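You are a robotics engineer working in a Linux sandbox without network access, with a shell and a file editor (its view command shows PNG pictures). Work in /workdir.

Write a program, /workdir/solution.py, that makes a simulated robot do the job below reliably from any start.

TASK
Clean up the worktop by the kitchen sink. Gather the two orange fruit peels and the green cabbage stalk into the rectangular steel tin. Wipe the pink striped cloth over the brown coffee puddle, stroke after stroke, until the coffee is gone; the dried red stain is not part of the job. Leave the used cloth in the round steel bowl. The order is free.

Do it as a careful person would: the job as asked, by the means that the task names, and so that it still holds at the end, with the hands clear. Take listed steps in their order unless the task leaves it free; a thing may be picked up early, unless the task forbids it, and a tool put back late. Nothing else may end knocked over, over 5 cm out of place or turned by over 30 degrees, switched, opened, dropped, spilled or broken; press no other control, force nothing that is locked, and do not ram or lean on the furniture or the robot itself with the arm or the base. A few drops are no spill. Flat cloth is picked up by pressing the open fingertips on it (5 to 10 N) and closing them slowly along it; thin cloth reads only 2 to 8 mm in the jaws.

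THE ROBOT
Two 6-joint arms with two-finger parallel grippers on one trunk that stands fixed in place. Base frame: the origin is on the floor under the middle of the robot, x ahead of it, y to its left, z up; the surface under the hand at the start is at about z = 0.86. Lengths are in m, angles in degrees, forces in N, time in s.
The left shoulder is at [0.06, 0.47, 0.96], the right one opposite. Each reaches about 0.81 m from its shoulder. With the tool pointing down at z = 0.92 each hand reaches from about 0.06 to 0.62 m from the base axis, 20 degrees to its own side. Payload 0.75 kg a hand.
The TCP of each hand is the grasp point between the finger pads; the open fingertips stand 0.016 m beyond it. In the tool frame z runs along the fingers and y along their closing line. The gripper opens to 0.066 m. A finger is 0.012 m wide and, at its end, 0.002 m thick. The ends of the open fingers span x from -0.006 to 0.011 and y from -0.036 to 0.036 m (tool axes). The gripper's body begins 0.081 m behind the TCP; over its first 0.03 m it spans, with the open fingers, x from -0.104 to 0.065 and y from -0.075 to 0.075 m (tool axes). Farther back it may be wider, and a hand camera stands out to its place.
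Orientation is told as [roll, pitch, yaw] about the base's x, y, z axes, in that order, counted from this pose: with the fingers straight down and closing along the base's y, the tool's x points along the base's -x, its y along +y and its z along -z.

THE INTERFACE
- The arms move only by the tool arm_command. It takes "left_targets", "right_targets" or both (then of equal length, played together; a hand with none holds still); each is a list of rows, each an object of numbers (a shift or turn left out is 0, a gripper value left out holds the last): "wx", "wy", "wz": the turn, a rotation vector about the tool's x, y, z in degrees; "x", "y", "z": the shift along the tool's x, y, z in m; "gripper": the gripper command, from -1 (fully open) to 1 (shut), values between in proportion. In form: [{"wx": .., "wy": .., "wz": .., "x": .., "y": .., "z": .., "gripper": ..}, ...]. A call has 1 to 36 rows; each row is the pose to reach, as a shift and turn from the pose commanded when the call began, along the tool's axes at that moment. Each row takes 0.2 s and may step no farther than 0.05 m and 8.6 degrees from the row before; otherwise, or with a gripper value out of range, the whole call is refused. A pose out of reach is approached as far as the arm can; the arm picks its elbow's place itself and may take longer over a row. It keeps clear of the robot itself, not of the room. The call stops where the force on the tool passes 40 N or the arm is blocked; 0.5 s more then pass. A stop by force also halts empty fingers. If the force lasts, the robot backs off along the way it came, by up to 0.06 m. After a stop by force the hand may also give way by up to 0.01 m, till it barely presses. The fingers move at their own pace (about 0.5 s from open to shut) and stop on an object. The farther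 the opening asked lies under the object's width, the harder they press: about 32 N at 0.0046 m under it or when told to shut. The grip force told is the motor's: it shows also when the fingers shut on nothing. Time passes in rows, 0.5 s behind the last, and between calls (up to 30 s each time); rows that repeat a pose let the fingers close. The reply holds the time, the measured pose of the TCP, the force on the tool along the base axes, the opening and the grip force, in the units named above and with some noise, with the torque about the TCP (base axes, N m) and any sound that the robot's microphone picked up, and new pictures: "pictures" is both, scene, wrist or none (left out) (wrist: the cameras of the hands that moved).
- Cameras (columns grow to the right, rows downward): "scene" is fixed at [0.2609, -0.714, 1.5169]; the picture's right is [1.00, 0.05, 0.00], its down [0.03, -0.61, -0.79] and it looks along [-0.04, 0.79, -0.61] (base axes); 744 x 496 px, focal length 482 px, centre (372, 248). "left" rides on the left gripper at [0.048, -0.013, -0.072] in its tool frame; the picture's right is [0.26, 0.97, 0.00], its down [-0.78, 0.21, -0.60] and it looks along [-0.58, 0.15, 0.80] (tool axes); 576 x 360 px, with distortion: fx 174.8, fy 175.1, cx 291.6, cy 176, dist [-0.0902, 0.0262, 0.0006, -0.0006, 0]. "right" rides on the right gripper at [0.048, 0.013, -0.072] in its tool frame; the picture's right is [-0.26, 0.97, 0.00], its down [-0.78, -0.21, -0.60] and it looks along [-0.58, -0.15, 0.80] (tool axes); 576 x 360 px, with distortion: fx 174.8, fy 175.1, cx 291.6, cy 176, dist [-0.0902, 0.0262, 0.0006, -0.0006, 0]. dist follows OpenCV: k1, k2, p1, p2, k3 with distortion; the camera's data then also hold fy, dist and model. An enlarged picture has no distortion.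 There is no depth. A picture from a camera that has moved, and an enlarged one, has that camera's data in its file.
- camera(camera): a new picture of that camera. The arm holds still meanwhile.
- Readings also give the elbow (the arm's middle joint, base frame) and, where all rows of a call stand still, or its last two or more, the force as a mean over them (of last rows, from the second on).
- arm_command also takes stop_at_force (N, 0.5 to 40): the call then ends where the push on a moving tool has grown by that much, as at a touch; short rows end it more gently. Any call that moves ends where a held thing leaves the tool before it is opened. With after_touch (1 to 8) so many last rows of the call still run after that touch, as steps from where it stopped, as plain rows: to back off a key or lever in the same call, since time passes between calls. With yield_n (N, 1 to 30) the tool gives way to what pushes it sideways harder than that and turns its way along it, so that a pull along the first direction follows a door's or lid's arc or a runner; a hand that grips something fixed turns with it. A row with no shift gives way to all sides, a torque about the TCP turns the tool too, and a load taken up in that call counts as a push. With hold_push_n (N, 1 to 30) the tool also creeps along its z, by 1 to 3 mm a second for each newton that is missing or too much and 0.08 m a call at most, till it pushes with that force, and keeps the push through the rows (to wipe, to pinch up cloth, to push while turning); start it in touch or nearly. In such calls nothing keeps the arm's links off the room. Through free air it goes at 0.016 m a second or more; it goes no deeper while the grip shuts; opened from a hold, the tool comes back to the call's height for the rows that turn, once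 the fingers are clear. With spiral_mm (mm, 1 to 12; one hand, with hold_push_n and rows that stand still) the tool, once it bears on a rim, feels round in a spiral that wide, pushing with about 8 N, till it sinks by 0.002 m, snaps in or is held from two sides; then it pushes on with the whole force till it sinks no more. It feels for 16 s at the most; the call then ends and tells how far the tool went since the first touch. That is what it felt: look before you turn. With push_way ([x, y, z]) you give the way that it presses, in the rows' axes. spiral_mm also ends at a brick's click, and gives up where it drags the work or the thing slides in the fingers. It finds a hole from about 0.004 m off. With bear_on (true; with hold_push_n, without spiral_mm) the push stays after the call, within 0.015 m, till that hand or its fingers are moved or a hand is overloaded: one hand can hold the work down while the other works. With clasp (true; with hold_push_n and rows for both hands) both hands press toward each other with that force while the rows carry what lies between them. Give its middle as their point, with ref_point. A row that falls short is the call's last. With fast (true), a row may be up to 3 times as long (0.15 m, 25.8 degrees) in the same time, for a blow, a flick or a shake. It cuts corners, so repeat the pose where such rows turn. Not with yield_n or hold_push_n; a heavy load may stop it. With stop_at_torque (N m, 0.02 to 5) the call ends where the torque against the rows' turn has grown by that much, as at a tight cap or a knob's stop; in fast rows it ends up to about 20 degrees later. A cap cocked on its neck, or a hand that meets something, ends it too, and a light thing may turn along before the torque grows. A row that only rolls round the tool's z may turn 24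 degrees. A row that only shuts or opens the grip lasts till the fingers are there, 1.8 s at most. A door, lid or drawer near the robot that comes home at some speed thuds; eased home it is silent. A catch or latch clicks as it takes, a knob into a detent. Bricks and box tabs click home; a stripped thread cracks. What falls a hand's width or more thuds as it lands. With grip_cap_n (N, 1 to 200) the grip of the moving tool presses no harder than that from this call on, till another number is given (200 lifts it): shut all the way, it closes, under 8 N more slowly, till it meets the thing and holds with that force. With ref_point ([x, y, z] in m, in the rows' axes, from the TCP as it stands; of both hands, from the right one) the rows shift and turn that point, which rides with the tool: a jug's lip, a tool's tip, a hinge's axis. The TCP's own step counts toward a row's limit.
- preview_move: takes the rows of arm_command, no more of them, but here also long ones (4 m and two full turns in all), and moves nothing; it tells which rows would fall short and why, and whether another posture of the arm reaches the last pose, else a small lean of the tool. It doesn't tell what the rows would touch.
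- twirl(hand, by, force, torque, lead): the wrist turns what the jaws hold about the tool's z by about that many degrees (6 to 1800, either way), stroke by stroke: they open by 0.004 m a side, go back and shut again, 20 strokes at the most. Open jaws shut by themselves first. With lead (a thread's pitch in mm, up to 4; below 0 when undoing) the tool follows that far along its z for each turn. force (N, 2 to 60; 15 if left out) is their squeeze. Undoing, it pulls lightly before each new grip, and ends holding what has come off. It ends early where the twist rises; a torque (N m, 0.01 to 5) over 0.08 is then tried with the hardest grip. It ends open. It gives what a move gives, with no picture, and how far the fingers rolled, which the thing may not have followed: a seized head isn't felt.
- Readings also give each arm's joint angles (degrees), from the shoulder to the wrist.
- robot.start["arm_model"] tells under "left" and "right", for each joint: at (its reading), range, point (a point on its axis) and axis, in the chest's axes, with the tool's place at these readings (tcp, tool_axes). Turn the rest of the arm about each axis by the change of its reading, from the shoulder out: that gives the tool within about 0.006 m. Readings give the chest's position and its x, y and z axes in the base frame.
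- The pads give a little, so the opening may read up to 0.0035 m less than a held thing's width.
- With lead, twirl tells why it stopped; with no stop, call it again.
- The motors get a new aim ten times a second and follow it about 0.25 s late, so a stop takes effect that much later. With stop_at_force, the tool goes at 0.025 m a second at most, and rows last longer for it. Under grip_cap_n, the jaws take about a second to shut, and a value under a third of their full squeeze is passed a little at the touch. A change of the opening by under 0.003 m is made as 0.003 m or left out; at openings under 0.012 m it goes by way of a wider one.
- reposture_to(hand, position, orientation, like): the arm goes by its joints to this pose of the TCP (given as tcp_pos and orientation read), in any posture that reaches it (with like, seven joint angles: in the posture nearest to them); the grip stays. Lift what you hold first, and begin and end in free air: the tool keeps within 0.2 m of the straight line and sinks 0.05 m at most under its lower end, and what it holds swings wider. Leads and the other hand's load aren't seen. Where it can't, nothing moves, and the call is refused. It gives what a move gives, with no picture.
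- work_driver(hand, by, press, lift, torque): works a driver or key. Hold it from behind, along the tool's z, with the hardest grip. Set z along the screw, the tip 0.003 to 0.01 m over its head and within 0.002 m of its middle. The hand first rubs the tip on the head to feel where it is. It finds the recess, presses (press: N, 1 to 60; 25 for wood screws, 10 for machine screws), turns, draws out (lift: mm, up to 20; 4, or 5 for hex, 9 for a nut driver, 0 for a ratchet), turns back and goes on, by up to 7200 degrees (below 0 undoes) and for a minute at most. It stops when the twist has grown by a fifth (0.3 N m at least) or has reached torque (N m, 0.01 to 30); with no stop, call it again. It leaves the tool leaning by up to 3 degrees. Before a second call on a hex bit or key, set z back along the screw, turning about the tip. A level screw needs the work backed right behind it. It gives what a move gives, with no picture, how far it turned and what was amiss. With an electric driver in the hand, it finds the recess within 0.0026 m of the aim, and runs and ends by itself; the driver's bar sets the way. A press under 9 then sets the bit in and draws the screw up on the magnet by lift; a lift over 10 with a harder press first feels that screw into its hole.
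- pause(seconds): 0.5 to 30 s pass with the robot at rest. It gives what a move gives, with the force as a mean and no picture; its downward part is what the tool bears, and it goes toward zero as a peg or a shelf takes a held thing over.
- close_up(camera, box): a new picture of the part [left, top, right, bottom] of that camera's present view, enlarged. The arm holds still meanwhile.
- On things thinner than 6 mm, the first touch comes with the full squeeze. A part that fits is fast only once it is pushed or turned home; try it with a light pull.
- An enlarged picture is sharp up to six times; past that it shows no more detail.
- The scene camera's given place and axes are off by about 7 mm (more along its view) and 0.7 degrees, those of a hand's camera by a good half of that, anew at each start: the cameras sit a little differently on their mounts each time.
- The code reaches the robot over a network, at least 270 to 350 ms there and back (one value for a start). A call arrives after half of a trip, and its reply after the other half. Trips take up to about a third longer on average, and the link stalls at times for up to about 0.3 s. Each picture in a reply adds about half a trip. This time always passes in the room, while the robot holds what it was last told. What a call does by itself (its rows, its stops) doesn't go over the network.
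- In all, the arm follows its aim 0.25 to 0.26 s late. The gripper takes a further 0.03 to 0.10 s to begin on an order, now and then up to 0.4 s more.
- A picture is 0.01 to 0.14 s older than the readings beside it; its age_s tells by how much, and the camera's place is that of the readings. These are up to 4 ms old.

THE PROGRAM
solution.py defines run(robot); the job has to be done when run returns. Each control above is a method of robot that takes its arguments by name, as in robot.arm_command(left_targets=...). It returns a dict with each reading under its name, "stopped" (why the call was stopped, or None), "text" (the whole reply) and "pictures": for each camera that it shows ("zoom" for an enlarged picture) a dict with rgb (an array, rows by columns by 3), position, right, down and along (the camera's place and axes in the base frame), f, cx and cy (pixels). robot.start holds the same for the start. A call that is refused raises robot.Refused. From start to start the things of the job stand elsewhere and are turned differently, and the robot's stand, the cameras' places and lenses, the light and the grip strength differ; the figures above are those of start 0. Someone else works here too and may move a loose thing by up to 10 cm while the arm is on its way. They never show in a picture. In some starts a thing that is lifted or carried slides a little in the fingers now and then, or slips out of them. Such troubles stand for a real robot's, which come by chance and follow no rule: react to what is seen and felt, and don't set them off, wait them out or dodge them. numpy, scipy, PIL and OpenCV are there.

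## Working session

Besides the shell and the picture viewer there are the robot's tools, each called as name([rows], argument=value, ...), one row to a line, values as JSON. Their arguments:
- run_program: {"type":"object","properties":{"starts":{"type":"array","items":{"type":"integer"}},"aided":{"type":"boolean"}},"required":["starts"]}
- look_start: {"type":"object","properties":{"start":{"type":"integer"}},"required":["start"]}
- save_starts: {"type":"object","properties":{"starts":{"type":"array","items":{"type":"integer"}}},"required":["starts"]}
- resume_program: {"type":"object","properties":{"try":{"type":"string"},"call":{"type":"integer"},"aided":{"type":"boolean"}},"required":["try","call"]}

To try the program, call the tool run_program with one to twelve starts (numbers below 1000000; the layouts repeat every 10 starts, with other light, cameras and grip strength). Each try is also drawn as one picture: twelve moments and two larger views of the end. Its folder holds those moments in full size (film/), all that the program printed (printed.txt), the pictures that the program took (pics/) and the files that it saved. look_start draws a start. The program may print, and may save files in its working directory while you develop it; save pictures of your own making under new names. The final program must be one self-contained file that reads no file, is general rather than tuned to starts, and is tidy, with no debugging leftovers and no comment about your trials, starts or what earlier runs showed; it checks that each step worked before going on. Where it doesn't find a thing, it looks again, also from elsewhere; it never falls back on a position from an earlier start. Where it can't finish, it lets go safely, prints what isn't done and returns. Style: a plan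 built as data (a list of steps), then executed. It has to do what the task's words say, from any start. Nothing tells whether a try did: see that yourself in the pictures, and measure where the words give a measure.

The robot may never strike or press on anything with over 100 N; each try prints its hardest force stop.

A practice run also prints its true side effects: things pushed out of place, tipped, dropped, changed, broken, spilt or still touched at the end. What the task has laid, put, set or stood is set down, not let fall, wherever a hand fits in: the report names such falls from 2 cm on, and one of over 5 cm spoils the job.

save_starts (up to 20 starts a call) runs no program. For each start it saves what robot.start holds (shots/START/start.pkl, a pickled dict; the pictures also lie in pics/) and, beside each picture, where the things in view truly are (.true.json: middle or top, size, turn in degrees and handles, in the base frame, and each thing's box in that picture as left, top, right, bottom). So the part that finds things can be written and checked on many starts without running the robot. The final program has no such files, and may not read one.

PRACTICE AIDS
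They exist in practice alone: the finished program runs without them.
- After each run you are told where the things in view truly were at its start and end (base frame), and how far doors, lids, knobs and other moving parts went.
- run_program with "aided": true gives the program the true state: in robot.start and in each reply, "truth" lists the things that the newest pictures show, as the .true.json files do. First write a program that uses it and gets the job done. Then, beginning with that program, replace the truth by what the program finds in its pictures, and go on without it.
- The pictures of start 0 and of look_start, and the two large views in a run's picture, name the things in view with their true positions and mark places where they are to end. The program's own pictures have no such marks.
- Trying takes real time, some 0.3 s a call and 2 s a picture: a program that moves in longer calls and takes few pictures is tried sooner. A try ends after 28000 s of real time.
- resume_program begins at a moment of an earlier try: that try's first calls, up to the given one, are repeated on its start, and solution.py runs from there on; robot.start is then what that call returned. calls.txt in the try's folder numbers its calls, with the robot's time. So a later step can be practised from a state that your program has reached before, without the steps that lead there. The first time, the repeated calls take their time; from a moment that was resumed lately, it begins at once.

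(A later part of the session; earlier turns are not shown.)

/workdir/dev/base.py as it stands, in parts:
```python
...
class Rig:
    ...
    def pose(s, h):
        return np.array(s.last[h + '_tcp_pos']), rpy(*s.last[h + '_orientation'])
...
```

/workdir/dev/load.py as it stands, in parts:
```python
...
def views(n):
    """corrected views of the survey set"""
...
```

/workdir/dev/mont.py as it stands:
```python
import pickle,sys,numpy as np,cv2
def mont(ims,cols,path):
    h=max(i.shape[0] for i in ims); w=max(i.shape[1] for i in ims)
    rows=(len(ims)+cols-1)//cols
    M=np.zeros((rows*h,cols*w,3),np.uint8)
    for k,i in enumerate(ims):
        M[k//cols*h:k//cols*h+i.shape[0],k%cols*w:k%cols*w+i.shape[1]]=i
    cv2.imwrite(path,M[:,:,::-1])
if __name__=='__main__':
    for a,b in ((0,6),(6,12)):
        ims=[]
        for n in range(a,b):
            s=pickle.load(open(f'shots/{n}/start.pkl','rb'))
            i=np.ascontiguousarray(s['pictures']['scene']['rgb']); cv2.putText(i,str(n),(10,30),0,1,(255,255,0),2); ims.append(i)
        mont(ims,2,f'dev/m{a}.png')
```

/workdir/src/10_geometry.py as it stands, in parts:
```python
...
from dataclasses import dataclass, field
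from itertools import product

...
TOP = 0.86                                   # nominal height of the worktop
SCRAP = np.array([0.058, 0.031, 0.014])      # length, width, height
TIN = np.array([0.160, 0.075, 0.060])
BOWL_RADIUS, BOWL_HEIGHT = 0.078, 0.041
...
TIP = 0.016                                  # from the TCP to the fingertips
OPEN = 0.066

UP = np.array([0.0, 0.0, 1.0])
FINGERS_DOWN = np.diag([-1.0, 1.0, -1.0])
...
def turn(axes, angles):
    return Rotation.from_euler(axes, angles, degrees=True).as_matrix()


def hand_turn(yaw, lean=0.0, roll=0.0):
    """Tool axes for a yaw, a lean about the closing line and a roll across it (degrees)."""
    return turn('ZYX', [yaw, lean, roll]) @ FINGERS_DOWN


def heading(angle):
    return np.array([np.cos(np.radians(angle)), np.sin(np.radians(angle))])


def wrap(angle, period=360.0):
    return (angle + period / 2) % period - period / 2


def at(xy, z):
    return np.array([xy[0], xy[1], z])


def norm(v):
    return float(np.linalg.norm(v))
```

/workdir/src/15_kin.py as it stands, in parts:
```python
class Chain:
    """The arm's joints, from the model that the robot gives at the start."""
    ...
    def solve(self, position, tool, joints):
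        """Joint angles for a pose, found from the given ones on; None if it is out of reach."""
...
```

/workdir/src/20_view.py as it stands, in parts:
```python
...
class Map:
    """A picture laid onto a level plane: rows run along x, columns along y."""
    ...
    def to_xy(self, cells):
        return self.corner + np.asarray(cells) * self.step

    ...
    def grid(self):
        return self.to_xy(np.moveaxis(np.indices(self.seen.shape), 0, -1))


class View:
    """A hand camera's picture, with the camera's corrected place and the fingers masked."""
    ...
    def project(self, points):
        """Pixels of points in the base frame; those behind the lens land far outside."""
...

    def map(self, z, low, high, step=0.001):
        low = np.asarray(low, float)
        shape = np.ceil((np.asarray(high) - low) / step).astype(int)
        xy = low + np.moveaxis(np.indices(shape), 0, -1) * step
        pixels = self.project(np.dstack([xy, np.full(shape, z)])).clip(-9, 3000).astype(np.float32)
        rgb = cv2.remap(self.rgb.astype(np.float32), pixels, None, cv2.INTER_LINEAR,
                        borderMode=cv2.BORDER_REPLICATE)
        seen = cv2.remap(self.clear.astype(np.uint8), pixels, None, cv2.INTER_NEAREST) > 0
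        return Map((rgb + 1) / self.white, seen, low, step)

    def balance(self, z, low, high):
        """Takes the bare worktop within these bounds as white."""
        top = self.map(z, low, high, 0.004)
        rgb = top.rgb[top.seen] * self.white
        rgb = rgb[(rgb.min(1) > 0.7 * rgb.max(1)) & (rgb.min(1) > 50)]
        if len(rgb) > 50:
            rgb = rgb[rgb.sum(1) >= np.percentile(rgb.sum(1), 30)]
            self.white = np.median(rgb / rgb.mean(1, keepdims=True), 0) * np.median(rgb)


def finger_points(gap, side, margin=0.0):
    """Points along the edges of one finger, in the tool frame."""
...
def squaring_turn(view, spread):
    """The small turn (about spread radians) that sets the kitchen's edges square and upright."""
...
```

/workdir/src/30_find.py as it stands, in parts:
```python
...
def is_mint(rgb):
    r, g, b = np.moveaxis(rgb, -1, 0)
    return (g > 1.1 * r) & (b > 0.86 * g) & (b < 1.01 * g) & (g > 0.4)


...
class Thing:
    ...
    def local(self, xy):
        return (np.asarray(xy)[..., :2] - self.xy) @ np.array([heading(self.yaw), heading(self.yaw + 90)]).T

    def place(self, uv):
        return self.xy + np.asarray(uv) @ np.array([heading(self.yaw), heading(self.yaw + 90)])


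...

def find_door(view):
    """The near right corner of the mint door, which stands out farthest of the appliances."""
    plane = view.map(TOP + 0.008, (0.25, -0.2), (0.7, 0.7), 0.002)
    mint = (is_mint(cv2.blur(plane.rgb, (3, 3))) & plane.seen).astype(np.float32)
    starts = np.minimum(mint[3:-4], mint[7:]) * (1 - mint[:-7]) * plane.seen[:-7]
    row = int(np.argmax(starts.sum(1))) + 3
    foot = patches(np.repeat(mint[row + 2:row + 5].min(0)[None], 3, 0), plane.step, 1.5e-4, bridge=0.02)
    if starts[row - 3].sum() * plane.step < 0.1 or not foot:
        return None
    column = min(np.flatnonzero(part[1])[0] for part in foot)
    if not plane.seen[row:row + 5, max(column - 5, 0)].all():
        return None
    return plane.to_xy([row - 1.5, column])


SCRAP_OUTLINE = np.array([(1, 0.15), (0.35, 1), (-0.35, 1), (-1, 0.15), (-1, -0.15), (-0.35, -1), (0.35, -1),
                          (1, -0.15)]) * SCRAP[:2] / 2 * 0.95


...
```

View /workdir/dev/z.png

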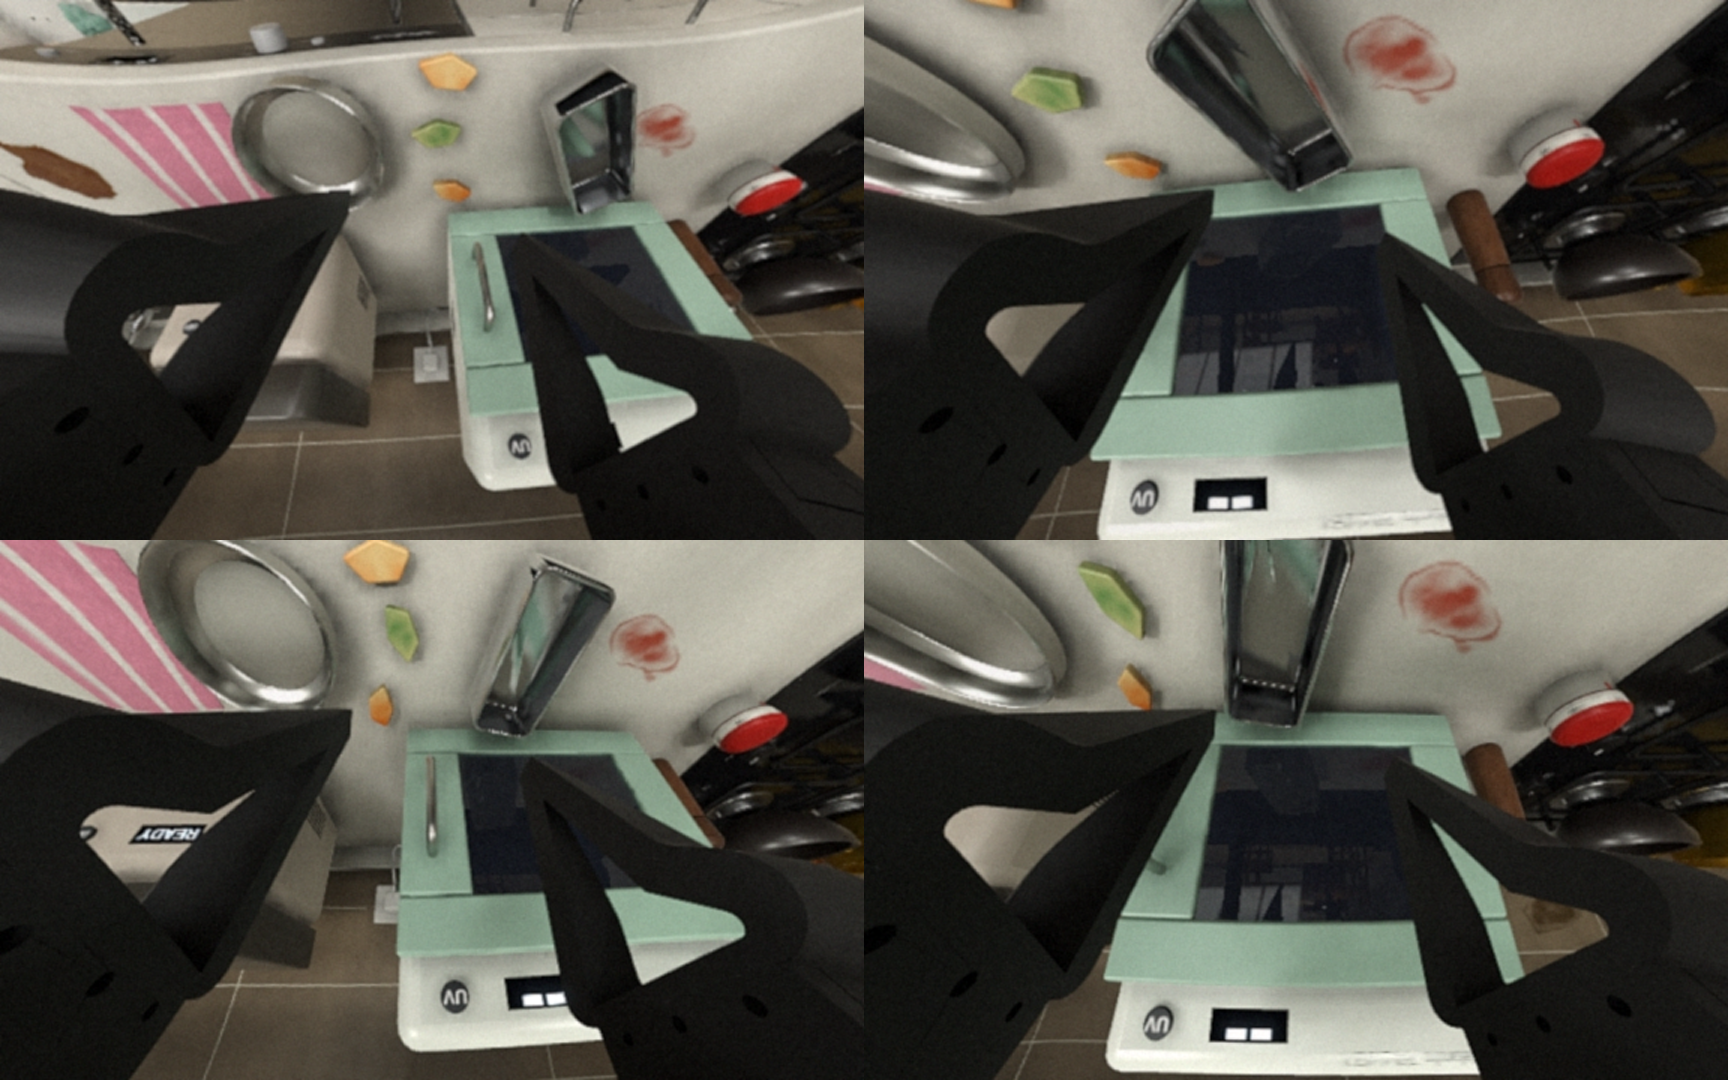

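```bash
cd /workdir && cat > src/40_room.py <<'EOF'
# ---------------------------------------------------------------- keeping clear

@dataclass
class Pose:
    position: np.ndarray
    yaw: float = 0.0
    lean: float = 0.0
    roll: float = 0.0

    @cached_property
    def tool(self):
        return hand_turn(self.yaw, self.lean, self.roll)

    @property
    def angles(self):
        return np.array([self.yaw, self.lean, self.roll])

    def moved(self, shift):
        return Pose(self.position + shift, *self.angles)

    def backed(self, distance):
        return self.moved(-distance * self.tool[:, 2])

    def raised_to(self, z):
        """Drawn back along the fingers up to this height."""
        return self.backed((self.position[2] - z) / self.tool[2, 2])

    def way_to(self, other, step, swing):
        """Evenly spaced poses from here to the other, no farther apart than step and swing."""
        shift, turns = other.position - self.position, other.angles - self.angles
        count = int(np.ceil(max(norm(shift) / step, norm(turns) / swing, 1)))
        return [Pose(self.position + shift * part, *(self.angles + turns * part))
                for part in np.arange(1, count + 1) / count]


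def shell(low, high, spacing):
    """Points on the faces of a box."""
    ticks = [np.linspace(a, b, int(np.ceil((b - a) / spacing)) + 1) for a, b in zip(low, high)]
    points = np.array(list(product(*ticks)))
    return points[np.any(np.isclose(points, low) | np.isclose(points, high), 1)]


GRIPPER_BODY = np.vstack([
    shell((-0.018, -0.075, -0.098), (0.018, 0.075, -0.070), 0.014),      # the fingers' rail
    shell((-0.033, -0.045, -0.125), (0.033, 0.045, -0.070), 0.018),      # motor
    shell((-0.104, -0.021, -0.128), (-0.033, 0.021, -0.081), 0.016),     # bracket
    shell((0.040, -0.035, -0.110), (0.068, 0.035, -0.065), 0.016),       # camera
    shell((-0.035, -0.035, -0.230), (0.035, 0.035, -0.125), 0.020)])     # wrist


def hand_points(gap):
    return np.vstack([finger_points(gap, -1), finger_points(gap, 1), GRIPPER_BODY])


@dataclass
class Block:
    """An upright box with rounded corners, and the room that the hand should leave it."""
    frame: Thing
    half: tuple
    heights: tuple
    margin: float
    radius: float = 0.0

    def distance(self, points):
        flat = np.abs(self.frame.local(points)) - self.half
        beside = np.linalg.norm(flat.clip(0), axis=-1) + flat.max(-1).clip(None, 0) - self.radius
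        above = np.maximum(self.heights[0] - points[..., 2], points[..., 2] - self.heights[1])
        return np.hypot(beside.clip(0), above.clip(0)) + np.maximum(beside, above).clip(None, 0)


def appliances(corner):
    """The fixed things behind the work strip, placed from the corner of the steriliser's door."""
    def block(x, y, z):
        return Block(Thing(corner + [np.mean(x), np.mean(y)]), (np.ptp(x) / 2, np.ptp(y) / 2), TOP + np.array(z), 0.018)

    return [block((0.0, 0.4), (0.0, 0.335), (0.0, 0.36)),                # steriliser
            block((-0.038, 0.01), (0.022, 0.038), (0.085, 0.22)),        # its handle
            block((0.006, 0.4), (-0.41, -0.16), (0.0, 0.22)),            # dryer
            block((-0.006, 0.4), (-0.41, 0.0), (0.2, 0.36))]             # its lid, and the gap as high as that


def tin_block(tin):
    return Block(tin, TIN[:2] / 2, (TOP - 0.1, TOP + TIN[2]), 0.010)


def bowl_block(bowl):
    return Block(bowl, (0, 0), (TOP - 0.1, TOP + BOWL_HEIGHT), 0.010, BOWL_RADIUS)


def scrap_block(scrap):
    return Block(scrap, SCRAP[:2] / 2 - 0.012, (TOP - 0.1, scrap.base + SCRAP[2]), 0.0, 0.012)


def crowding(poses, gap, blocks):
    """For each pose, by how much the hand cuts into the margins of these blocks."""
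    points = hand_points(gap) @ np.array([pose.tool.T for pose in poses])
    points += np.array([pose.position for pose in poses])[:, None]
    return np.max([block.margin - block.distance(points).min(1) for block in blocks], 0).clip(0)


@dataclass
class Grasp:
    pose: Pose
    gap: float
    cost: float
    skew: float = 0.0


def grasp_pose(scrap, yaw, lean, roll, gap):
    """The pose with the lower fingertip on the ground and the scrap's middle between the pads."""
    tool = hand_turn(yaw, lean, roll)
    tips = np.array([(x, y, TIP) for x in (-0.006, 0.011) for y in (-gap / 2, gap / 2)]) @ tool.T
    height = -tips[:, 2].min()
    pad = tool @ [0.0025, 0, 0]
    pad = pad + tool[:, 2] * (SCRAP[2] / 2 - height - pad[2]) / tool[2, 2]
    return Pose(at(scrap.xy - pad[:2], scrap.base + height), yaw, lean, roll)


def scrap_grasps(scrap, blocks, yaw_range):
    """Ways to take a scrap, best first: across its width and upright, as far as there is room."""
    grasps = []
    for skew, penalty, gap in ((0, 0.0, 0.05), (15, 0.0015, 0.052), (-15, 0.0015, 0.052), (30, 0.005, 0.058),
                               (-30, 0.005, 0.058), (45, 0.009, OPEN), (-45, 0.009, OPEN), (90, 0.014, OPEN)):
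        yaws = [yaw for yaw in scrap.yaw + skew + np.arange(-360, 361, 180) if yaw_range[0] <= yaw <= yaw_range[1]]
        for yaw, lean, roll in product(yaws, range(-40, 41, 10), (-10, -5, 0, 5, 10)):
            cost = penalty + 0.003 * (lean / 40) ** 2 + 0.004 * (roll / 10) ** 2 + 0.001 * abs(yaw) / 180
            grasps.append(Grasp(grasp_pose(scrap, yaw, lean, roll, gap), gap, cost, skew))
    for gap in {grasp.gap for grasp in grasps}:
        alike = [grasp for grasp in grasps if grasp.gap == gap]
        tight = np.max([crowding([grasp.pose.backed(back) for grasp in alike], gap, blocks) for back in (0, 0.03, 0.06)], 0)
        for grasp, amount in zip(alike, tight):
            grasp.cost += amount
            grasp.tight = amount
    return sorted(grasps, key=lambda grasp: grasp.cost)


EOF
sed -i 's/^from itertools import product/from functools import cached_property\nfrom itertools import product/' src/10_geometry.py
cat > dev/tplan.py <<'EOF'
import sys; sys.path.insert(0,'/workdir/dev')
from load import *
s=pickle.load(open('/workdir/shots/0/start.pkl','rb'))
ch=Chain(s['arm_model']['left'],np.array(s['chest position']),s['chest axes'])
for n in range(20,30):
    V,T=views(n)
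    piv=np.array(T['steriliser door'][0]['pivot']); corner=piv[:2]-[0,0.33]
    S=[Thing(np.array(t['centre'][:2]),t['yaw']) for k in('fruit peel','cabbage stalk') for t in T[k]]
    t=T['steel loaf tin'][0]; tin=Thing(np.array(t['centre'][:2]),t['yaw']+90)
    bowl=Thing(np.array(T['scrap bowl'][0]['centre'][:2]))
    S.sort(key=lambda s:s.xy[0])
    for i,sc in enumerate(S):
        t0=time.time()
        B=appliances(corner)+[tin_block(tin),bowl_block(bowl)]+[scrap_block(o) for o in S[i+1:]]
        G=scrap_grasps(sc,B,(-185,100))
        g=G[0]
        q=ch.solve(g.pose.position,g.pose.tool,ch.rest+np.array([0,0,0,0,0,np.radians(g.pose.yaw)]))
        print(n,(sc.xy-corner+[0.459,0.115]).round(3),sc.yaw,'skew',g.skew,g.pose.angles,'cost %.1f tight %.1f'%(g.cost*1000,g.tight*1000),'%.1fs'%(time.time()-t0),None if q is None else np.degrees(q).round())
EOF
python dev/tplan.py
```

```text
20 [0.274 0.105] -106.0 skew 0 [74.  0.  0.] cost 0.4 tight 0.0 0.9s [ 59.  20.  99.   0.  61. 133.]
20 [0.334 0.104] -90.0 skew 0 [-90.   0.   0.] cost 0.5 tight 0.0 0.8s [ 53.  26.  88.  -0.  65. -37.]
20 [0.403 0.114] -63.0 skew 30 [-33. -40.   5.] cost 11.1 tight 1.9 0.6s [ 54.  17. 114. -57.  22.  71.]
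21 [0.279 0.099] -90.0 skew 0 [-90.   0.   0.] cost 0.5 tight 0.0 0.8s [ 58.  34.  75.  -0.  71. -32.]
21 [0.341 0.107] 88.0 skew 0 [ 88. -10.   0.] cost 0.7 tight 0.0 0.8s [ 54.  47.  53.  -6.  89. 142.]
21 [0.389 0.099] -90.0 skew 0 [ 90. -20.  -5.] cost 2.3 tight 0.0 0.6s None
22 [0.279 0.099] -90.0 skew 0 [-90.   0.   0.] cost 0.5 tight 0.0 0.8s [ 60.  22.  96.  -0.  62. -30.]
22 [0.334 0.104] -90.0 skew 0 [-90.   0.   0.] cost 0.5 tight 0.0 0.7s [ 53.  26.  88.  -0.  65. -37.]
22 [0.402 0.091] 30.0 skew 15 [-135.   20.   -5.] cost 9.1 tight 5.1 0.7s [ 56.  43.  62. -19.  85. -75.]
23 [0.276 0.106] 122.0 skew 0 [-58.   0.   0.] cost 0.3 tight 0.0 0.7s [57. 33. 77.  0. 70. -1.]
23 [0.334 0.104] -90.0 skew 0 [-90.   0.   0.] cost 0.5 tight 0.0 0.8s [ 52.  40.  64.  -0.  75. -38.]
23 [0.408 0.112] -85.0 skew 0 [ 95. -20. -10.] cost 12.7 tight 7.4 0.6s None
24 [0.27  0.118] -103.0 skew 0 [77.  0.  0.] cost 0.4 tight 0.0 0.8s [ 59.  18. 102.   0.  60. 136.]
24 [0.334 0.104] -90.0 skew 0 [-90.   0.   0.] cost 0.5 tight 0.0 0.7s [ 53.  26.  88.  -0.  65. -37.]
24 [0.42  0.122] -114.0 skew 0 [-114.   30.    0.] cost 20.5 tight 18.2 0.7s [ 55.  46.  59. -25.  92. -56.]
25 [0.279 0.099] -90.0 skew 0 [-90.   0.   0.] cost 0.5 tight 0.0 0.8s [ 66.  18. 102.  -0.  60. -24.]
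25 [0.334 0.104] -90.0 skew 0 [-90.   0.   0.] cost 0.5 tight 0.0 0.8s [ 59.  22.  96.  -0.  62. -31.]
25 [0.402 0.099] -90.0 skew 0 [ 90. -20. -10.] cost 8.5 tight 3.3 0.7s [ 60.  36.  73. -19.  84. 152.]
26 [0.279 0.099] -90.0 skew 0 [-90.   0.   0.] cost 0.5 tight 0.0 0.8s [ 63.  30.  83.  -0.  67. -27.]
26 [0.334 0.104] -90.0 skew 0 [-90.   0.   0.] cost 0.5 tight 0.0 0.7s [ 57.  34.  75.  -0.  71. -33.]
26 [0.401 0.093] -31.0 skew 15 [-16. -40.   0.] cost 4.6 tight 0.0 0.5s [ 62.  28.  96. -49.  37.  81.]
27 [0.326 0.193] -136.0 skew 0 [44.  0.  0.] cost 0.2 tight 0.0 1.0s [ 56.  15. 107.   0.  58. 100.]
27 [0.334 0.104] -90.0 skew 0 [-90.   0.   0.] cost 0.5 tight 0.0 0.7s [ 62.  29.  84.  -0.  67. -28.]
27 [0.398 0.124] -21.0 skew 0 [-21. -30.  10.] cost 7.0 tight 1.2 0.5s [ 66.  24.  98. -38.  50.  70.]
28 [0.279 0.099] -90.0 skew 0 [-90.   0.   0.] cost 0.5 tight 0.0 0.8s [ 68.  26.  89.  -0.  65. -22.]
28 [0.34  0.116] 16.0 skew 0 [-164.    0.    0.] cost 0.9 tight 0.0 0.7s [  61.   27.   87.   -0.   66. -103.]
28 [0.426 0.083] 173.0 skew 0 [ -7. -40.  -5.] cost 13.8 tight 9.8 0.6s [ 66.  27.  96. -51.  40.  92.]
29 [0.279 0.099] -90.0 skew 0 [-90.   0.   0.] cost 0.5 tight 0.0 0.8s [ 56.  15. 107.  -0.  58. -34.]
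29 [0.302 0.193] 143.0 skew 0 [-37.   0.   0.] cost 0.2 tight 0.0 0.6s [ 43.   6. 120.   0.  54.   6.]
29 [0.412 0.193] 48.0 skew -30 [ 18. -40.  -5.] cost 14.6 tight 5.5 0.7s [ 49.  11. 123. -60.  40. 112.]
```

```bash
cd /workdir && python - <<'EOF'
import re
p='src/20_view.py'; s=open(p).read()
old=s[s.index("    def map(self, z, low"):s.index("    def balance")]
new='''    def sample(self, points):
        """The colours at a grid of points in the base frame, and which of them are in sight."""
        pixels = self.project(points).clip(-9, 3000).astype(np.float32)
        rgb = cv2.remap(self.rgb.astype(np.float32), pixels, None, cv2.INTER_LINEAR,
                        borderMode=cv2.BORDER_REPLICATE)
        seen = cv2.remap(self.clear.astype(np.uint8), pixels, None, cv2.INTER_NEAREST) > 0
        return (rgb + 1) / self.white, seen

    def map(self, z, low, high, step=0.001):
        low = np.asarray(low, float)
        shape = np.ceil((np.asarray(high) - low) / step).astype(int)
        xy = low + np.moveaxis(np.indices(shape), 0, -1) * step
        return Map(*self.sample(np.dstack([xy, np.full(shape, z)])), low, step)

'''
open(p,'w').write(s.replace(old,new))
p='src/30_find.py'; s=open(p).read()
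old=s[s.index("def find_door"):s.index("SCRAP_OUTLINE =")]
new='''def find_door(view):
    """The near right corner of the mint door, which stands out farthest of the appliances."""
    plane = view.map(TOP + 0.008, (0.25, -0.2), (0.7, 0.7), 0.002)
    mint = (is_mint(cv2.blur(plane.rgb, (3, 3))) & plane.seen).astype(np.float32)
    foot = (np.minimum(mint[3:-4], mint[7:]) * (1 - mint[:-7]) * plane.seen[:-7]).sum(1) * plane.step
    if foot.max() < 0.1:
        return None
    x = plane.to_xy([np.argmax(foot) + 1.5, 0])[0]
    y, z = np.meshgrid(np.arange(-0.2, 0.7, 0.002), TOP + np.arange(0.02, 0.26, 0.004))
    rgb, seen = view.sample(np.dstack([np.full_like(y, x), y, z]))
    share = (is_mint(rgb) & seen).sum(0) / np.maximum(seen.sum(0), 12)
    columns = np.flatnonzero(share > 0.4)
    if len(columns) < 10 or seen[:, max(columns[0] - 5, 0)].sum() < 12 or share[columns[0]:][:15].mean() < 0.5:
        return None
    return np.array([x, y[0, columns[0]]])


'''
open(p,'w').write(s.replace(old,new))
EOF
cat > dev/tdoor.py <<'EOF'
import sys; sys.path.insert(0,'/workdir/dev')
from load import *
for n in range(20,30):
    V,T=views(n)
    piv=np.array(T['steriliser door'][0]['pivot']); corner=piv[:2]-[0,0.33]
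    print(n,*[ 'None' if (c:=find_door(V[i])) is None else str(((c-corner)*1000).round().astype(int)) for i in (1,3,4,6,0,2,8,9)],sep='\t')
EOF
python dev/tdoor.py
```

```text
20	None	[0 5]	None	None	None	None	None	None
21	[ 2 -1]	[ 0 -1]	None	[  0 265]	None	None	None	None
22	[-2 -5]	[ 6 -9]	None	None	None	None	None	None
23	[-4 -1]	[ 6 -5]	None	None	None	None	None	None
24	[0 3]	[4 5]	None	None	None	None	None	None
25	[ 4 -3]	[ 6 -7]	None	[ 8 -9]	None	None	None	None
26	[ 6 -1]	[10 -5]	None	None	None	None	None	None
27	[4 9]	[6 7]	None	[  6 277]	[ -6 -15]	None	None	None
28	[-6 -1]	[-8  3]	None	None	None	[12  1]	None	None
29	[6 3]	[ 8 -1]	[10  1]	None	None	None	None	None
```

```bash
cd /workdir && python - <<'EOF'
p='src/30_find.py'; s=open(p).read()
old=s[s.index("    x = plane.to_xy([np.argmax(foot)"):s.index("SCRAP_OUTLINE =")]
new='''    row = int(np.argmax(foot))
    x = plane.to_xy([row + 1.5, 0])[0]
    y, z = np.meshgrid(plane.grid()[0, :, 1], TOP + np.arange(0.02, 0.26, 0.004))
    rgb, seen = view.sample(np.dstack([np.full_like(y, x), y, z]))
    share = (is_mint(rgb) & seen).sum(0) / np.maximum(seen.sum(0), 12)
    edge = int(np.argmax(share > 0.4))
    if edge < 10 or seen[:, edge - 5].sum() < 12 or share[edge:edge + 15].mean() < 0.5:
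        return None
    return np.array([x, y[0, edge]]) if mint[row + 6, :edge - 10].sum() < 10 else None


'''
open(p,'w').write(s.replace(old,new))
EOF
python dev/tdoor.py
cat > src/50_arm.py <<'EOF'
# ---------------------------------------------------------------- the arms

class Setback(Exception):
    """A step did not work out; it may be tried again."""


class Arm:
    """One arm. Its readings are a few degrees and millimetres off: pictures of the kitchen's
    straight edges correct the turn, and touching the worktop corrects the height."""

    def __init__(self, robot, side):
        self.robot, self.side = robot, side
        self.sign = 1 if side == 'left' else -1
        self.yaw_range = sorted((-180 * self.sign, 100 * self.sign))
        self.reply = start = robot.start
        self.chain = Chain(start['arm_model'][side], np.array(start['chest position']), start['chest axes'])
        self.tilts = []
        self.height_error = 0.0
        self.has_touched = False
        self.white = None
        self.view = self._take_in(start['pictures'][side])

    def reading(self, name):
        return self.reply[f'{self.side}_{name}']

    @property
    def gap(self):
        return self.reading('finger_gap')

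    @property
    def tcp(self):
        return np.array(self.reading('tcp_pos')) - self.height_error * UP

    @property
    def read_tool(self):
        return turn('xyz', self.reading('orientation')) @ FINGERS_DOWN

    @property
    def swivel(self):
        return turn('z', -self.sign * self.reading('joint angles')[0])

    @property
    def correction(self):
        tilt = np.median(self.tilts, 0) if self.tilts else np.zeros(3)
        return Rotation.from_rotvec(self.swivel @ tilt).as_matrix()

    @property
    def pose(self):
        yaw, lean, roll = Rotation.from_matrix(self.correction @ self.read_tool @ FINGERS_DOWN).as_euler('ZYX', degrees=True)
        middle = np.mean(self.yaw_range)
        return Pose(self.tcp, middle + wrap(yaw - middle), lean, roll)

    def reaches(self, pose):
        joints = self.chain.solve(pose.position, pose.tool, self.chain.rest + np.radians([0, 0, 0, 0, 0, pose.yaw]))
        return joints is not None and bool(np.all(np.abs(joints - self.chain.range.mean(1))
                                                  < np.ptp(self.chain.range, axis=1) / 2 - np.radians(6)))

    def _take_in(self, picture, square=True):
        picture = dict(picture, position=picture['position'] - self.height_error * UP)

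        def view(correction):
            made = View(picture, self.tcp, self.read_tool, correction, self.gap)
            made.balance(TOP, (0.25, -0.55), (0.42, 0.5))
            return made

        if square:
            self.tilts.append(self.swivel.T @ squaring_turn(view(np.eye(3)), np.radians(2.5)))
        return view(self.correction)

    def look(self, square=True):
        self.view = self._take_in(self.robot.camera(camera=self.side)['pictures'][self.side], square)
        return self.view

    def play(self, rows, **options):
        self.reply = self.robot.arm_command(**{f'{self.side}_targets': rows}, **options)
        return self.reply['stopped']

    def rows(self, poses, gap=None):
        now, rows = self.pose, []
        for pose in poses:
            shift = self.read_tool.T @ (pose.position - now.position)
            swing = Rotation.from_matrix(now.tool.T @ pose.tool).as_rotvec(degrees=True)
            rows.append(dict(zip(('x', 'y', 'z', 'wx', 'wy', 'wz'), map(float, np.r_[shift, swing]))))
            if gap is not None:
                rows[-1]['gripper'] = grip_value(gap)
        return rows

    def glide(self, pose, step=0.022, gap=None, **options):
        """Goes straight to a pose; tells why it was stopped, if it was."""
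        while True:
            way = self.pose.way_to(pose, step, 6.0)
            stopped = self.play(self.rows(way[:24], gap), **options)
            if stopped or len(way) <= 24:
                return stopped

    def move(self, pose, step=0.022, gap=None):
        stopped = self.glide(pose, step, gap)
        if stopped:
            raise Setback(f'the {self.side} hand was stopped: {stopped}')

    def settle(self, pose, across=0.0015, along=0.008):
        """Takes up the slack of the joints: makes up for what is missing, a few times at most."""
        for _ in range(4):
            miss = pose.tool.T @ (pose.position - self.tcp)
            if norm(miss[:2]) < across and abs(miss[2]) < along and norm(pose.angles - self.pose.angles) < 2:
                return
            self.move(pose, 0.01)

    def travel(self, goal, blocks, retreat, gap=None):
        """Goes to a pose by the shortest of a few ways that keeps clear of the blocks.
        retreat: an x up to which the hand can turn freely."""
        def above(pose, z):
            return pose.raised_to(z) if pose.position[2] < z else pose

        def drawn_in(pose):
            return pose.moved(np.array([min(retreat - pose.position[0], 0), 0, 0]))

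        def worst(way):
            poses = [p for a, b in zip([here] + way, way) for p in a.way_to(b, 0.012, 6.0)]
            return crowding(poses, max(self.gap, gap or 0), blocks).max()

        here = self.pose
        out, back = above(here, CARRY), above(goal, CARRY)
        ways = [[goal], [out, back, goal], [out, drawn_in(out), back, goal], [out, drawn_in(back), back, goal],
                [out, drawn_in(out), drawn_in(back), back, goal]]
        if min(here.position[2], goal.position[2]) < CARRY - 0.02:
            del ways[0]
        for pose in min(ways, key=lambda way: worst(way) + 0.0005 * len(way)):
            if norm(pose.position - self.tcp) > 0.004 or norm(pose.angles - self.pose.angles) > 3:
                self.move(pose, gap=gap)

    def set_gap(self, gap, **options):
        self.play([{'gripper': grip_value(gap)}] * 2, **options)

    def touch_down(self, pose, force):
        """Sinks straight down from just above a pose until the fingers bear on something.
        Tells how far above the pose that was."""
        rows = [{'x': 0.0}] * 12
        self.play(rows, hold_push_n=force, push_way=[float(c) for c in self.read_tool.T @ -UP])
        return self.tcp[2] - pose.position[2]

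    def note_height(self, miss):
        self.height_error += miss
        self.has_touched = True


def grip_value(gap):
    return float(np.clip(1 - 2 * gap / OPEN, -1, 1))


EOF
python - <<'EOF'
p='/workdir/src/10_geometry.py'; s=open(p).read()
s=s.replace("OPEN = 0.066\n","OPEN = 0.066\nCARRY = TOP + 0.125                          # the TCP's height on its way, well above the rims\n")
open(p,'w').write(s)
EOF
grep -n "camera" -r dev/e1.py | head; python - <<'EOF'
import pickle
L=pickle.load(open('/workdir/runs/006_start20/log.pkl','rb'))
for t,o in L[:6]: print(t,[k for k in o.keys()], o['text'][:100])
EOF
```

```text
20	None	[0 5]	None	None	None	None	None	None
21	[ 2 -1]	[ 0 -1]	None	None	None	None	None	None
22	[-2 -5]	[ 6 -9]	None	None	None	None	None	None
23	[-4 -1]	[ 6 -5]	None	None	None	None	None	None
24	[0 3]	[4 5]	None	None	None	None	None	None
25	[ 4 -3]	[ 6 -7]	None	[ 8 -9]	None	None	None	None
26	[ 6 -1]	[10 -5]	None	None	None	None	None	None
27	[4 9]	[6 7]	None	None	[ -6 -15]	None	None	None
28	[-6 -1]	[-8  3]	None	None	None	[12  1]	None	None
29	[6 3]	[ 8 -1]	[10  1]	None	None	None	None	None
7:        o = g.call('close_up', camera='scene', box=[130, 0, 330, 240]); print(o['text']); print({k: v for k, v in o['pictures']['zoom'].items() if k != 'rgb'})
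8:        o = g.call('close_up', camera='left', box=[200, 20, 400, 200]); print(o['text']); print({k: v for k, v in o['pictures']['zoom'].items() if k != 'rgb'}, o['pictures']['zoom']['rgb'].shape)
14:                g.call('close_up', camera='scene', box=[170, 70, 420, 350])
start ['stopped', 'text', 'time', 'left_tcp_pos', 'left_orientation', 'left_contact_force', 'left_torque', 'left_finger_gap', 'left_grasp_force', 'left_joint angles', 'left_elbow', 'right_tcp_pos', 'right_orientation', 'right_contact_force', 'right_torque', 'right_finger_gap', 'right_grasp_force', 'right_joint angles', 'right_elbow', 'chest position', 'chest axes', 'truth', 'pictures', 'arm_model'] time: 0.0
left_tcp_pos: [0.2682, 0.1124, 1.1065]
left_orientation: [0.6, 0.3, 0.0]
left_contact_forc
sv ['stopped', 'text', 'time', 'left_tcp_pos', 'left_orientation', 'left_contact_force', 'left_torque', 'left_finger_gap', 'left_grasp_force', 'left_joint angles', 'left_elbow', 'right_tcp_pos', 'right_orientation', 'right_contact_force', 'right_torque', 'right_finger_gap', 'right_grasp_force', 'right_joint angles', 'right_elbow', "right joints allow a turn about the tool's z of", 'chest position', 'chest axes', 'truth', 'pictures'] time: 2.3
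left_tcp_pos: [0.2685, 0.1125, 1.1067]
left_orientation: [0.6, 0.2, 0.0]
left_contact_forc
sv ['stopped', 'text', 'time', 'left_tcp_pos', 'left_orientation', 'left_contact_force', 'left_torque', 'left_finger_gap', 'left_grasp_force', 'left_joint angles', 'left_elbow', 'right_tcp_pos', 'right_orientation', 'right_contact_force', 'right_torque', 'right_finger_gap', 'right_grasp_force', 'right_joint angles', 'right_elbow', "left joints allow a turn about the tool's z of", 'chest position', 'chest axes', 'truth', 'pictures'] time: 4.0
left_tcp_pos: [0.241, 0.0974, 1.1121]
left_orientation: [4.7, -13.6, -15.2]
left_contact_f
sv ['stopped', 'text', 'time', 'left_tcp_pos', 'left_orientation', 'left_contact_force', 'left_torque', 'left_finger_gap', 'left_grasp_force', 'left_joint angles', 'left_elbow', 'right_tcp_pos', 'right_orientation', 'right_contact_force', 'right_torque', 'right_finger_gap', 'right_grasp_force', 'right_joint angles', 'right_elbow', "left joints allow a turn about the tool's z of", 'chest position', 'chest axes', 'truth', 'pictures'] time: 6.2
left_tcp_pos: [0.2801, 0.2484, 1.1219]
left_orientation: [3.5, -14.9, -15.9]
left_contact_
zoom ['stopped', 'text', '2.55 times; it has an f, cx and cy of its own', 'truth', 'pictures'] 2.55 times; it has an f, cx and cy of its own
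sv ['stopped', 'text', 'time', 'left_tcp_pos', 'left_orientation', 'left_contact_force', 'left_torque', 'left_finger_gap', 'left_grasp_force', 'left_joint angles', 'left_elbow', 'right_tcp_pos', 'right_orientation', 'right_contact_force', 'right_torque', 'right_finger_gap', 'right_grasp_force', 'right_joint angles', 'right_elbow', "left joints allow a turn about the tool's z of", 'chest position', 'chest axes', 'truth', 'pictures'] time: 8.2
left_tcp_pos: [0.3, 0.2895, 1.0514]
left_orientation: [6.2, -23.4, -16.4]
left_contact_for
```

```bash
cd /workdir && python - <<'EOF'
p='src/40_room.py'; s=open(p).read()
s=s[:s.index("def crowding(")]
s+='''def tin_walls(tin):
    """The tin's four walls as a hand inside meets them."""
    sides = [((way * (TIN[0] / 2 + 0.047), 0), (0.05, 0.1)) for way in (-1, 1)]
    sides += [((0, way * (TIN[1] / 2 + 0.047)), (0.1, 0.05)) for way in (-1, 1)]
    return [Block(Thing(tin.place(middle), tin.yaw), half, (TOP - 0.1, TOP + TIN[2]), 0.005) for middle, half in sides]


def crowding(poses, gap, blocks):
    """For each pose, by how much the hand cuts into the margins of the blocks and of the worktop."""
    points = hand_points(gap) @ np.array([pose.tool.T for pose in poses])
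    points += np.array([pose.position for pose in poses])[:, None]
    cuts = [block.margin - block.distance(points).min(1) for block in blocks]
    cuts.append(TOP + 0.018 - points[:, -len(GRIPPER_BODY):, 2].min(1))
    return np.clip(cuts, 0, None).sum(0)


@dataclass
class Aim:
    """A pose to come down to, with the opening to come with and how much speaks against it."""
    pose: Pose
    gap: float
    cost: float
    then: np.ndarray = None      # the shift that follows, if any
    tight: float = 0.0

    def approach(self):
        """The poses on the way down, the last of them the aim itself."""
        above = self.pose.moved(0.022 * UP)
        return [above.backed(0.06), above.backed(0.015), above, self.pose]


def best_aim(aims, blocks, reaches, path=Aim.approach):
    """The aim of least cost that the arm reaches, counting in how tight its path is."""
    best = None
    aims = sorted(aims, key=lambda aim: aim.cost)
    for aim in aims:
        if best and aim.cost >= best.cost + best.tight:
            break
        poses = path(aim)
        aim.tight = crowding(poses, aim.gap, blocks).max()
        if (not best or aim.cost + aim.tight < best.cost + best.tight) and reaches(poses[0]) and reaches(poses[-1]):
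            best = aim
    return best


def yaws_along(yaw, yaw_range):
    return [turned for turned in wrap(yaw) + np.arange(-360, 361, 180) if yaw_range[0] <= turned <= yaw_range[1]]


def resting_pose(point, yaw, lean, roll, gap, pad_height=0.0):
    """The pose with the lower fingertip level with a point, and the pads' middle pad_height over it."""
    tool = hand_turn(yaw, lean, roll)
    tips = np.array([(x, y, TIP) for x in (-0.006, 0.011) for y in (-gap / 2, gap / 2)]) @ tool.T
    height = -tips[:, 2].min()
    pad = tool @ [0.0025, 0, 0] if pad_height else tips[tips[:, 2] < 0.002 - height].mean(0)
    pad = pad + tool[:, 2] * (pad_height - height - pad[2]) / tool[2, 2]
    return Pose(point + at(-pad[:2], height), yaw, lean, roll)


def grasps(scrap, yaw_range):
    """Ways to take a scrap: best across its width and upright."""
    for skew, penalty, gap in ((0, 0, 0.05), (15, 0.002, 0.052), (-15, 0.002, 0.052), (30, 0.006, 0.058), (-30, 0.006, 0.058)):
        for yaw, lean, roll in product(yaws_along(scrap.yaw + skew, yaw_range), range(-40, 31, 10), range(-10, 11, 5)):
            cost = penalty + 0.003 * (lean / 40) ** 2 + 0.004 * (roll / 10) ** 2 + 0.001 * abs(yaw + 20) / 180
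            yield Aim(resting_pose(at(scrap.xy, scrap.base), yaw, lean, roll, gap, SCRAP[2] / 2), gap, cost)


def draws(scrap, others):
    """Ways to draw a scrap out of a corner, with the shut fingertips on its top."""
    def hindrance(shift):
        way = np.array([at(Thing(scrap.xy + shift * part, scrap.yaw).place(point), scrap.base)
                        for part in (0.5, 1.0) for point in SCRAP_OUTLINE])
        return sum(max(0.015 - block.distance(way).min(), 0) for block in others)

    shifts = [length * heading(180 + swerve) for length in (0.06, 0.04) for swerve in (0, 20, -20, 40, -40)]
    shift = min(shifts, key=lambda shift: hindrance(shift) + 0.1 * shift[0])
    for yaw, lean, roll in product(range(-60, 61, 15), range(-40, 1, 10), range(-30, 31, 10)):
        cost = 0.004 * (lean / 40) ** 2 + 0.004 * (roll / 30) ** 2 + 0.001 * abs(yaw) / 60
        yield Aim(resting_pose(at(scrap.xy, scrap.base + SCRAP[2]), yaw, lean, roll, 0.0), 0.0, cost, at(shift, 0))


def deposits(tin, filled, held, gap, yaw_range):
    """Ways to set a scrap down across the tin. filled: place along the tin and top of those in it.
    held: the scrap's middle in the tool frame."""
    for slot, drop in product(np.linspace(-0.04, 0.04, 9), (0.002, 0.015, 0.03)):
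        ground = max([top for place, top in filled if abs(place - slot) < 0.039] + [TOP + 0.003])
        for yaw, lean, roll in product(yaws_along(tin.yaw + 90, yaw_range), range(-20, 21, 10), range(-10, 11, 5)):
            cost = (0.25 * drop + 0.25 * (ground - TOP) + 0.08 * (0.04 - abs(slot)) + 0.004 * abs(lean) / 20
                    + 0.001 * (roll / 10) ** 2 + 0.001 * abs(yaw + 20) / 180)
            pose = resting_pose(at(tin.place((slot, 0)), ground + drop), yaw, lean, roll, gap)
            aside = tin.local(pose.position + pose.tool @ held)[1]
            yield Aim(pose.moved(at(-aside * heading(tin.yaw + 90), 0)), gap, cost)


def plumb_line(aim):
    return [aim.pose.moved(rise * UP) for rise in (0.1, 0.06, 0.03, 0.0)]


'''
open(p,'w').write(s)
EOF
cat > dev/tplan.py <<'EOF'
import sys; sys.path.insert(0,'/workdir/dev')
from load import *
class R: start=pickle.load(open('/workdir/shots/0/start.pkl','rb'))
arm=Arm(R,'left')
for n in range(20,30):
    V,T=views(n)
    piv=np.array(T['steriliser door'][0]['pivot']); corner=piv[:2]-[0,0.33]
    S=[Thing(np.array(t['centre'][:2]),t['yaw']) for k in('fruit peel','cabbage stalk') for t in T[k]]
    t=T['steel loaf tin'][0]; tin=Thing(np.array(t['centre'][:2]),t['yaw']+90)
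    bowl=Thing(np.array(T['scrap bowl'][0]['centre'][:2]))
    S.sort(key=lambda s:s.xy[0]); filled=[]
    for i,sc in enumerate(S):
        t0=time.time()
        O=[tin_block(tin),bowl_block(bowl)]+[scrap_block(o) for o in S[i+1:]]; B=appliances(corner)+O
        g=best_aim(grasps(sc,arm.yaw_range),B,arm.reaches)
        s=f"{n} {(sc.xy-corner+[0.459,0.115]).round(3)} skew {wrap(g.pose.yaw-sc.yaw,180)} {g.pose.angles} cost {g.cost*1000:.1f} tight {g.tight*1000:.1f} {time.time()-t0:.1f}s"
        if i==2:
            d=best_aim(draws(sc,O),B,arm.reaches); s+=f" DRAW {d.pose.angles} {d.then[:2].round(3)} {d.tight*1000:.1f}"
        t0=time.time()
        d=best_aim(deposits(tin,filled,np.array([0.0025,0,0.009]),0.04,arm.yaw_range),appliances(corner)+tin_walls(tin),arm.reaches,plumb_line)
        u=tin.local(d.pose.position+d.pose.tool@[0,0,TIP])[0]; filled.append((u,d.pose.position[2]-TIP+0.012))
        s+=f" | {d.pose.angles} u {u:.3f} z {d.pose.position[2]-TIP-TOP:.3f} tight {d.tight*1000:.1f} {time.time()-t0:.1f}s"
        print(s)
EOF
python dev/tplan.py
```

```text
20 [0.274 0.105] skew 0.0 [-106.    0.    0.] cost 0.5 tight 0.0 0.0s | [-134.    0.    5.] u 0.020 z 0.007 tight 0.3 0.1s
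20 [0.334 0.104] skew 0.0 [-90.   0.   0.] cost 0.4 tight 0.0 0.0s | [-134.    0.    5.] u 0.020 z 0.022 tight 0.0 0.3s
20 [0.403 0.114] skew 30.0 [-33. -40.   5.] cost 10.1 tight 9.9 0.4s DRAW [  0 -40  10] [-0.06  0.  ] 0.0 | [46.  0.  0.] u 0.040 z 0.036 tight 0.5 0.6s
21 [0.279 0.099] skew 0.0 [-90.   0.   0.] cost 0.4 tight 0.0 0.0s | [-25.   0.   5.] u -0.020 z 0.007 tight 0.3 0.1s
21 [0.341 0.107] skew 0.0 [-92.  10.   0.] cost 0.6 tight 0.0 0.0s | [-25.   0.   5.] u -0.020 z 0.022 tight 0.0 0.2s
21 [0.389 0.099] skew 0.0 [ 90. -10. -10.] cost 4.8 tight 1.4 0.3s DRAW [  0 -30  10] [-0.06  0.  ] 0.0 | [-25. -10.  -5.] u 0.000 z 0.008 tight 2.1 0.2s
22 [0.279 0.099] skew 0.0 [-90.   0.   0.] cost 0.4 tight 0.0 0.0s | [-86.   0.   5.] u -0.020 z 0.007 tight 0.3 0.1s
22 [0.334 0.104] skew 0.0 [-90.   0.   0.] cost 0.4 tight 0.0 0.0s | [-86.   0.  -5.] u 0.010 z 0.007 tight 0.3 0.1s
22 [0.402 0.091] skew 30.0 [-120.   20.    5.] cost 8.3 tight 1.7 0.5s DRAW [  0 -40   0] [-0.06  0.  ] 0.0 | [-86.   0.   5.] u -0.020 z 0.022 tight 0.0 0.1s
23 [0.276 0.106] skew 0.0 [-58.   0.   0.] cost 0.2 tight 0.0 0.0s | [-33.   0.   0.] u -0.020 z 0.005 tight 1.5 0.2s
23 [0.334 0.104] skew 0.0 [-90.   0.   0.] cost 0.4 tight 0.0 0.0s | [-33. -10.   5.] u -0.020 z 0.022 tight 0.0 0.2s
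23 [0.408 0.112] skew -30.0 [-115.   20.   10.] cost 11.3 tight 20.0 0.6s DRAW [  0 -40  10] [-0.06  0.  ] 0.0 | [-33. -10.  -5.] u 0.000 z 0.008 tight 2.1 0.2s
24 [0.27  0.118] skew 0.0 [-103.    0.    0.] cost 0.5 tight 0.0 0.0s | [-61.   0.   5.] u 0.020 z 0.007 tight 0.3 0.1s
24 [0.334 0.104] skew 0.0 [-90.   0.   0.] cost 0.4 tight 0.0 0.0s | [-61.   0.  -5.] u -0.000 z 0.007 tight 0.3 0.1s
24 [0.42  0.122] skew -30.0 [-144.   30.   10.] cost 12.4 tight 27.8 0.6s DRAW [-45 -40  30] [-0.06  0.  ] 1.8 | [-61.   0.   5.] u 0.020 z 0.022 tight 0.0 0.1s
25 [0.279 0.099] skew 0.0 [-90.   0.   0.] cost 0.4 tight 0.0 0.0s | [-91.   0.   5.] u -0.020 z 0.007 tight 0.3 0.1s
25 [0.334 0.104] skew 0.0 [-90.   0.   0.] cost 0.4 tight 0.0 0.0s | [-91.   0.  -5.] u 0.000 z 0.007 tight 0.3 0.1s
25 [0.402 0.099] skew -15.0 [-105.   20.   10.] cost 7.2 tight 9.1 0.5s DRAW [-45   0  30] [-0.06  0.  ] 0.0 | [89.  0.  5.] u 0.020 z 0.007 tight 3.7 0.2s
26 [0.279 0.099] skew 0.0 [-90.   0.   0.] cost 0.4 tight 0.0 0.0s | [41.  0. -5.] u 0.020 z 0.007 tight 0.3 0.1s
26 [0.334 0.104] skew 0.0 [-90.   0.   0.] cost 0.4 tight 0.0 0.0s | [-139.    0.   -5.] u -0.020 z 0.007 tight 0.3 0.1s
26 [0.401 0.093] skew 15.0 [-16. -40.   5.] cost 6.0 tight 0.0 0.1s DRAW [  0 -40   0] [-0.06  0.  ] 0.0 | [41.  0. -5.] u 0.020 z 0.022 tight 0.0 0.1s
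27 [0.326 0.193] skew 0.0 [44.  0.  0.] cost 0.4 tight 0.0 0.0s | [-153.    0.    5.] u 0.020 z 0.007 tight 0.3 0.1s
27 [0.334 0.104] skew 0.0 [-90.   0.   0.] cost 0.4 tight 0.0 0.0s | [-153.    0.   -5.] u -0.010 z 0.007 tight 1.1 0.2s
27 [0.398 0.124] skew 0.0 [-21. -40.  10.] cost 7.0 tight 1.0 0.3s DRAW [-15 -30  20] [-0.06  0.  ] 0.0 | [-153.    0.    5.] u 0.020 z 0.022 tight 0.0 0.1s
28 [0.279 0.099] skew 0.0 [-90.   0.   0.] cost 0.4 tight 0.0 0.0s | [-103.    0.    5.] u 0.020 z 0.007 tight 0.3 0.1s
28 [0.34  0.116] skew 0.0 [-164.    0.    0.] cost 0.8 tight 0.0 0.0s | [-103.    0.   -5.] u -0.000 z 0.007 tight 0.3 0.1s
28 [0.426 0.083] skew 15.0 [-172.   30.    0.] cost 4.5 tight 14.3 0.4s DRAW [-60   0  30] [-0.06  0.  ] 0.0 | [-103.    0.    5.] u 0.020 z 0.022 tight 0.0 0.2s
29 [0.279 0.099] skew 0.0 [-90.   0.   0.] cost 0.4 tight 0.0 0.0s | [-35. -10.  10.] u 0.020 z 0.023 tight 0.0 0.5s
29 [0.302 0.193] skew 0.0 [-37.   0.   0.] cost 0.1 tight 0.0 0.0s | [-35. -10.   0.] u 0.040 z 0.039 tight 0.5 0.4s
29 [0.412 0.193] skew -30.0 [ 18. -40.  -5.] cost 10.2 tight 10.8 0.6s DRAW [  0 -40   0] [-0.06  0.  ] 0.0 | [-35. -10.   0.] u 0.040 z 0.054 tight 0.0 0.5s
```

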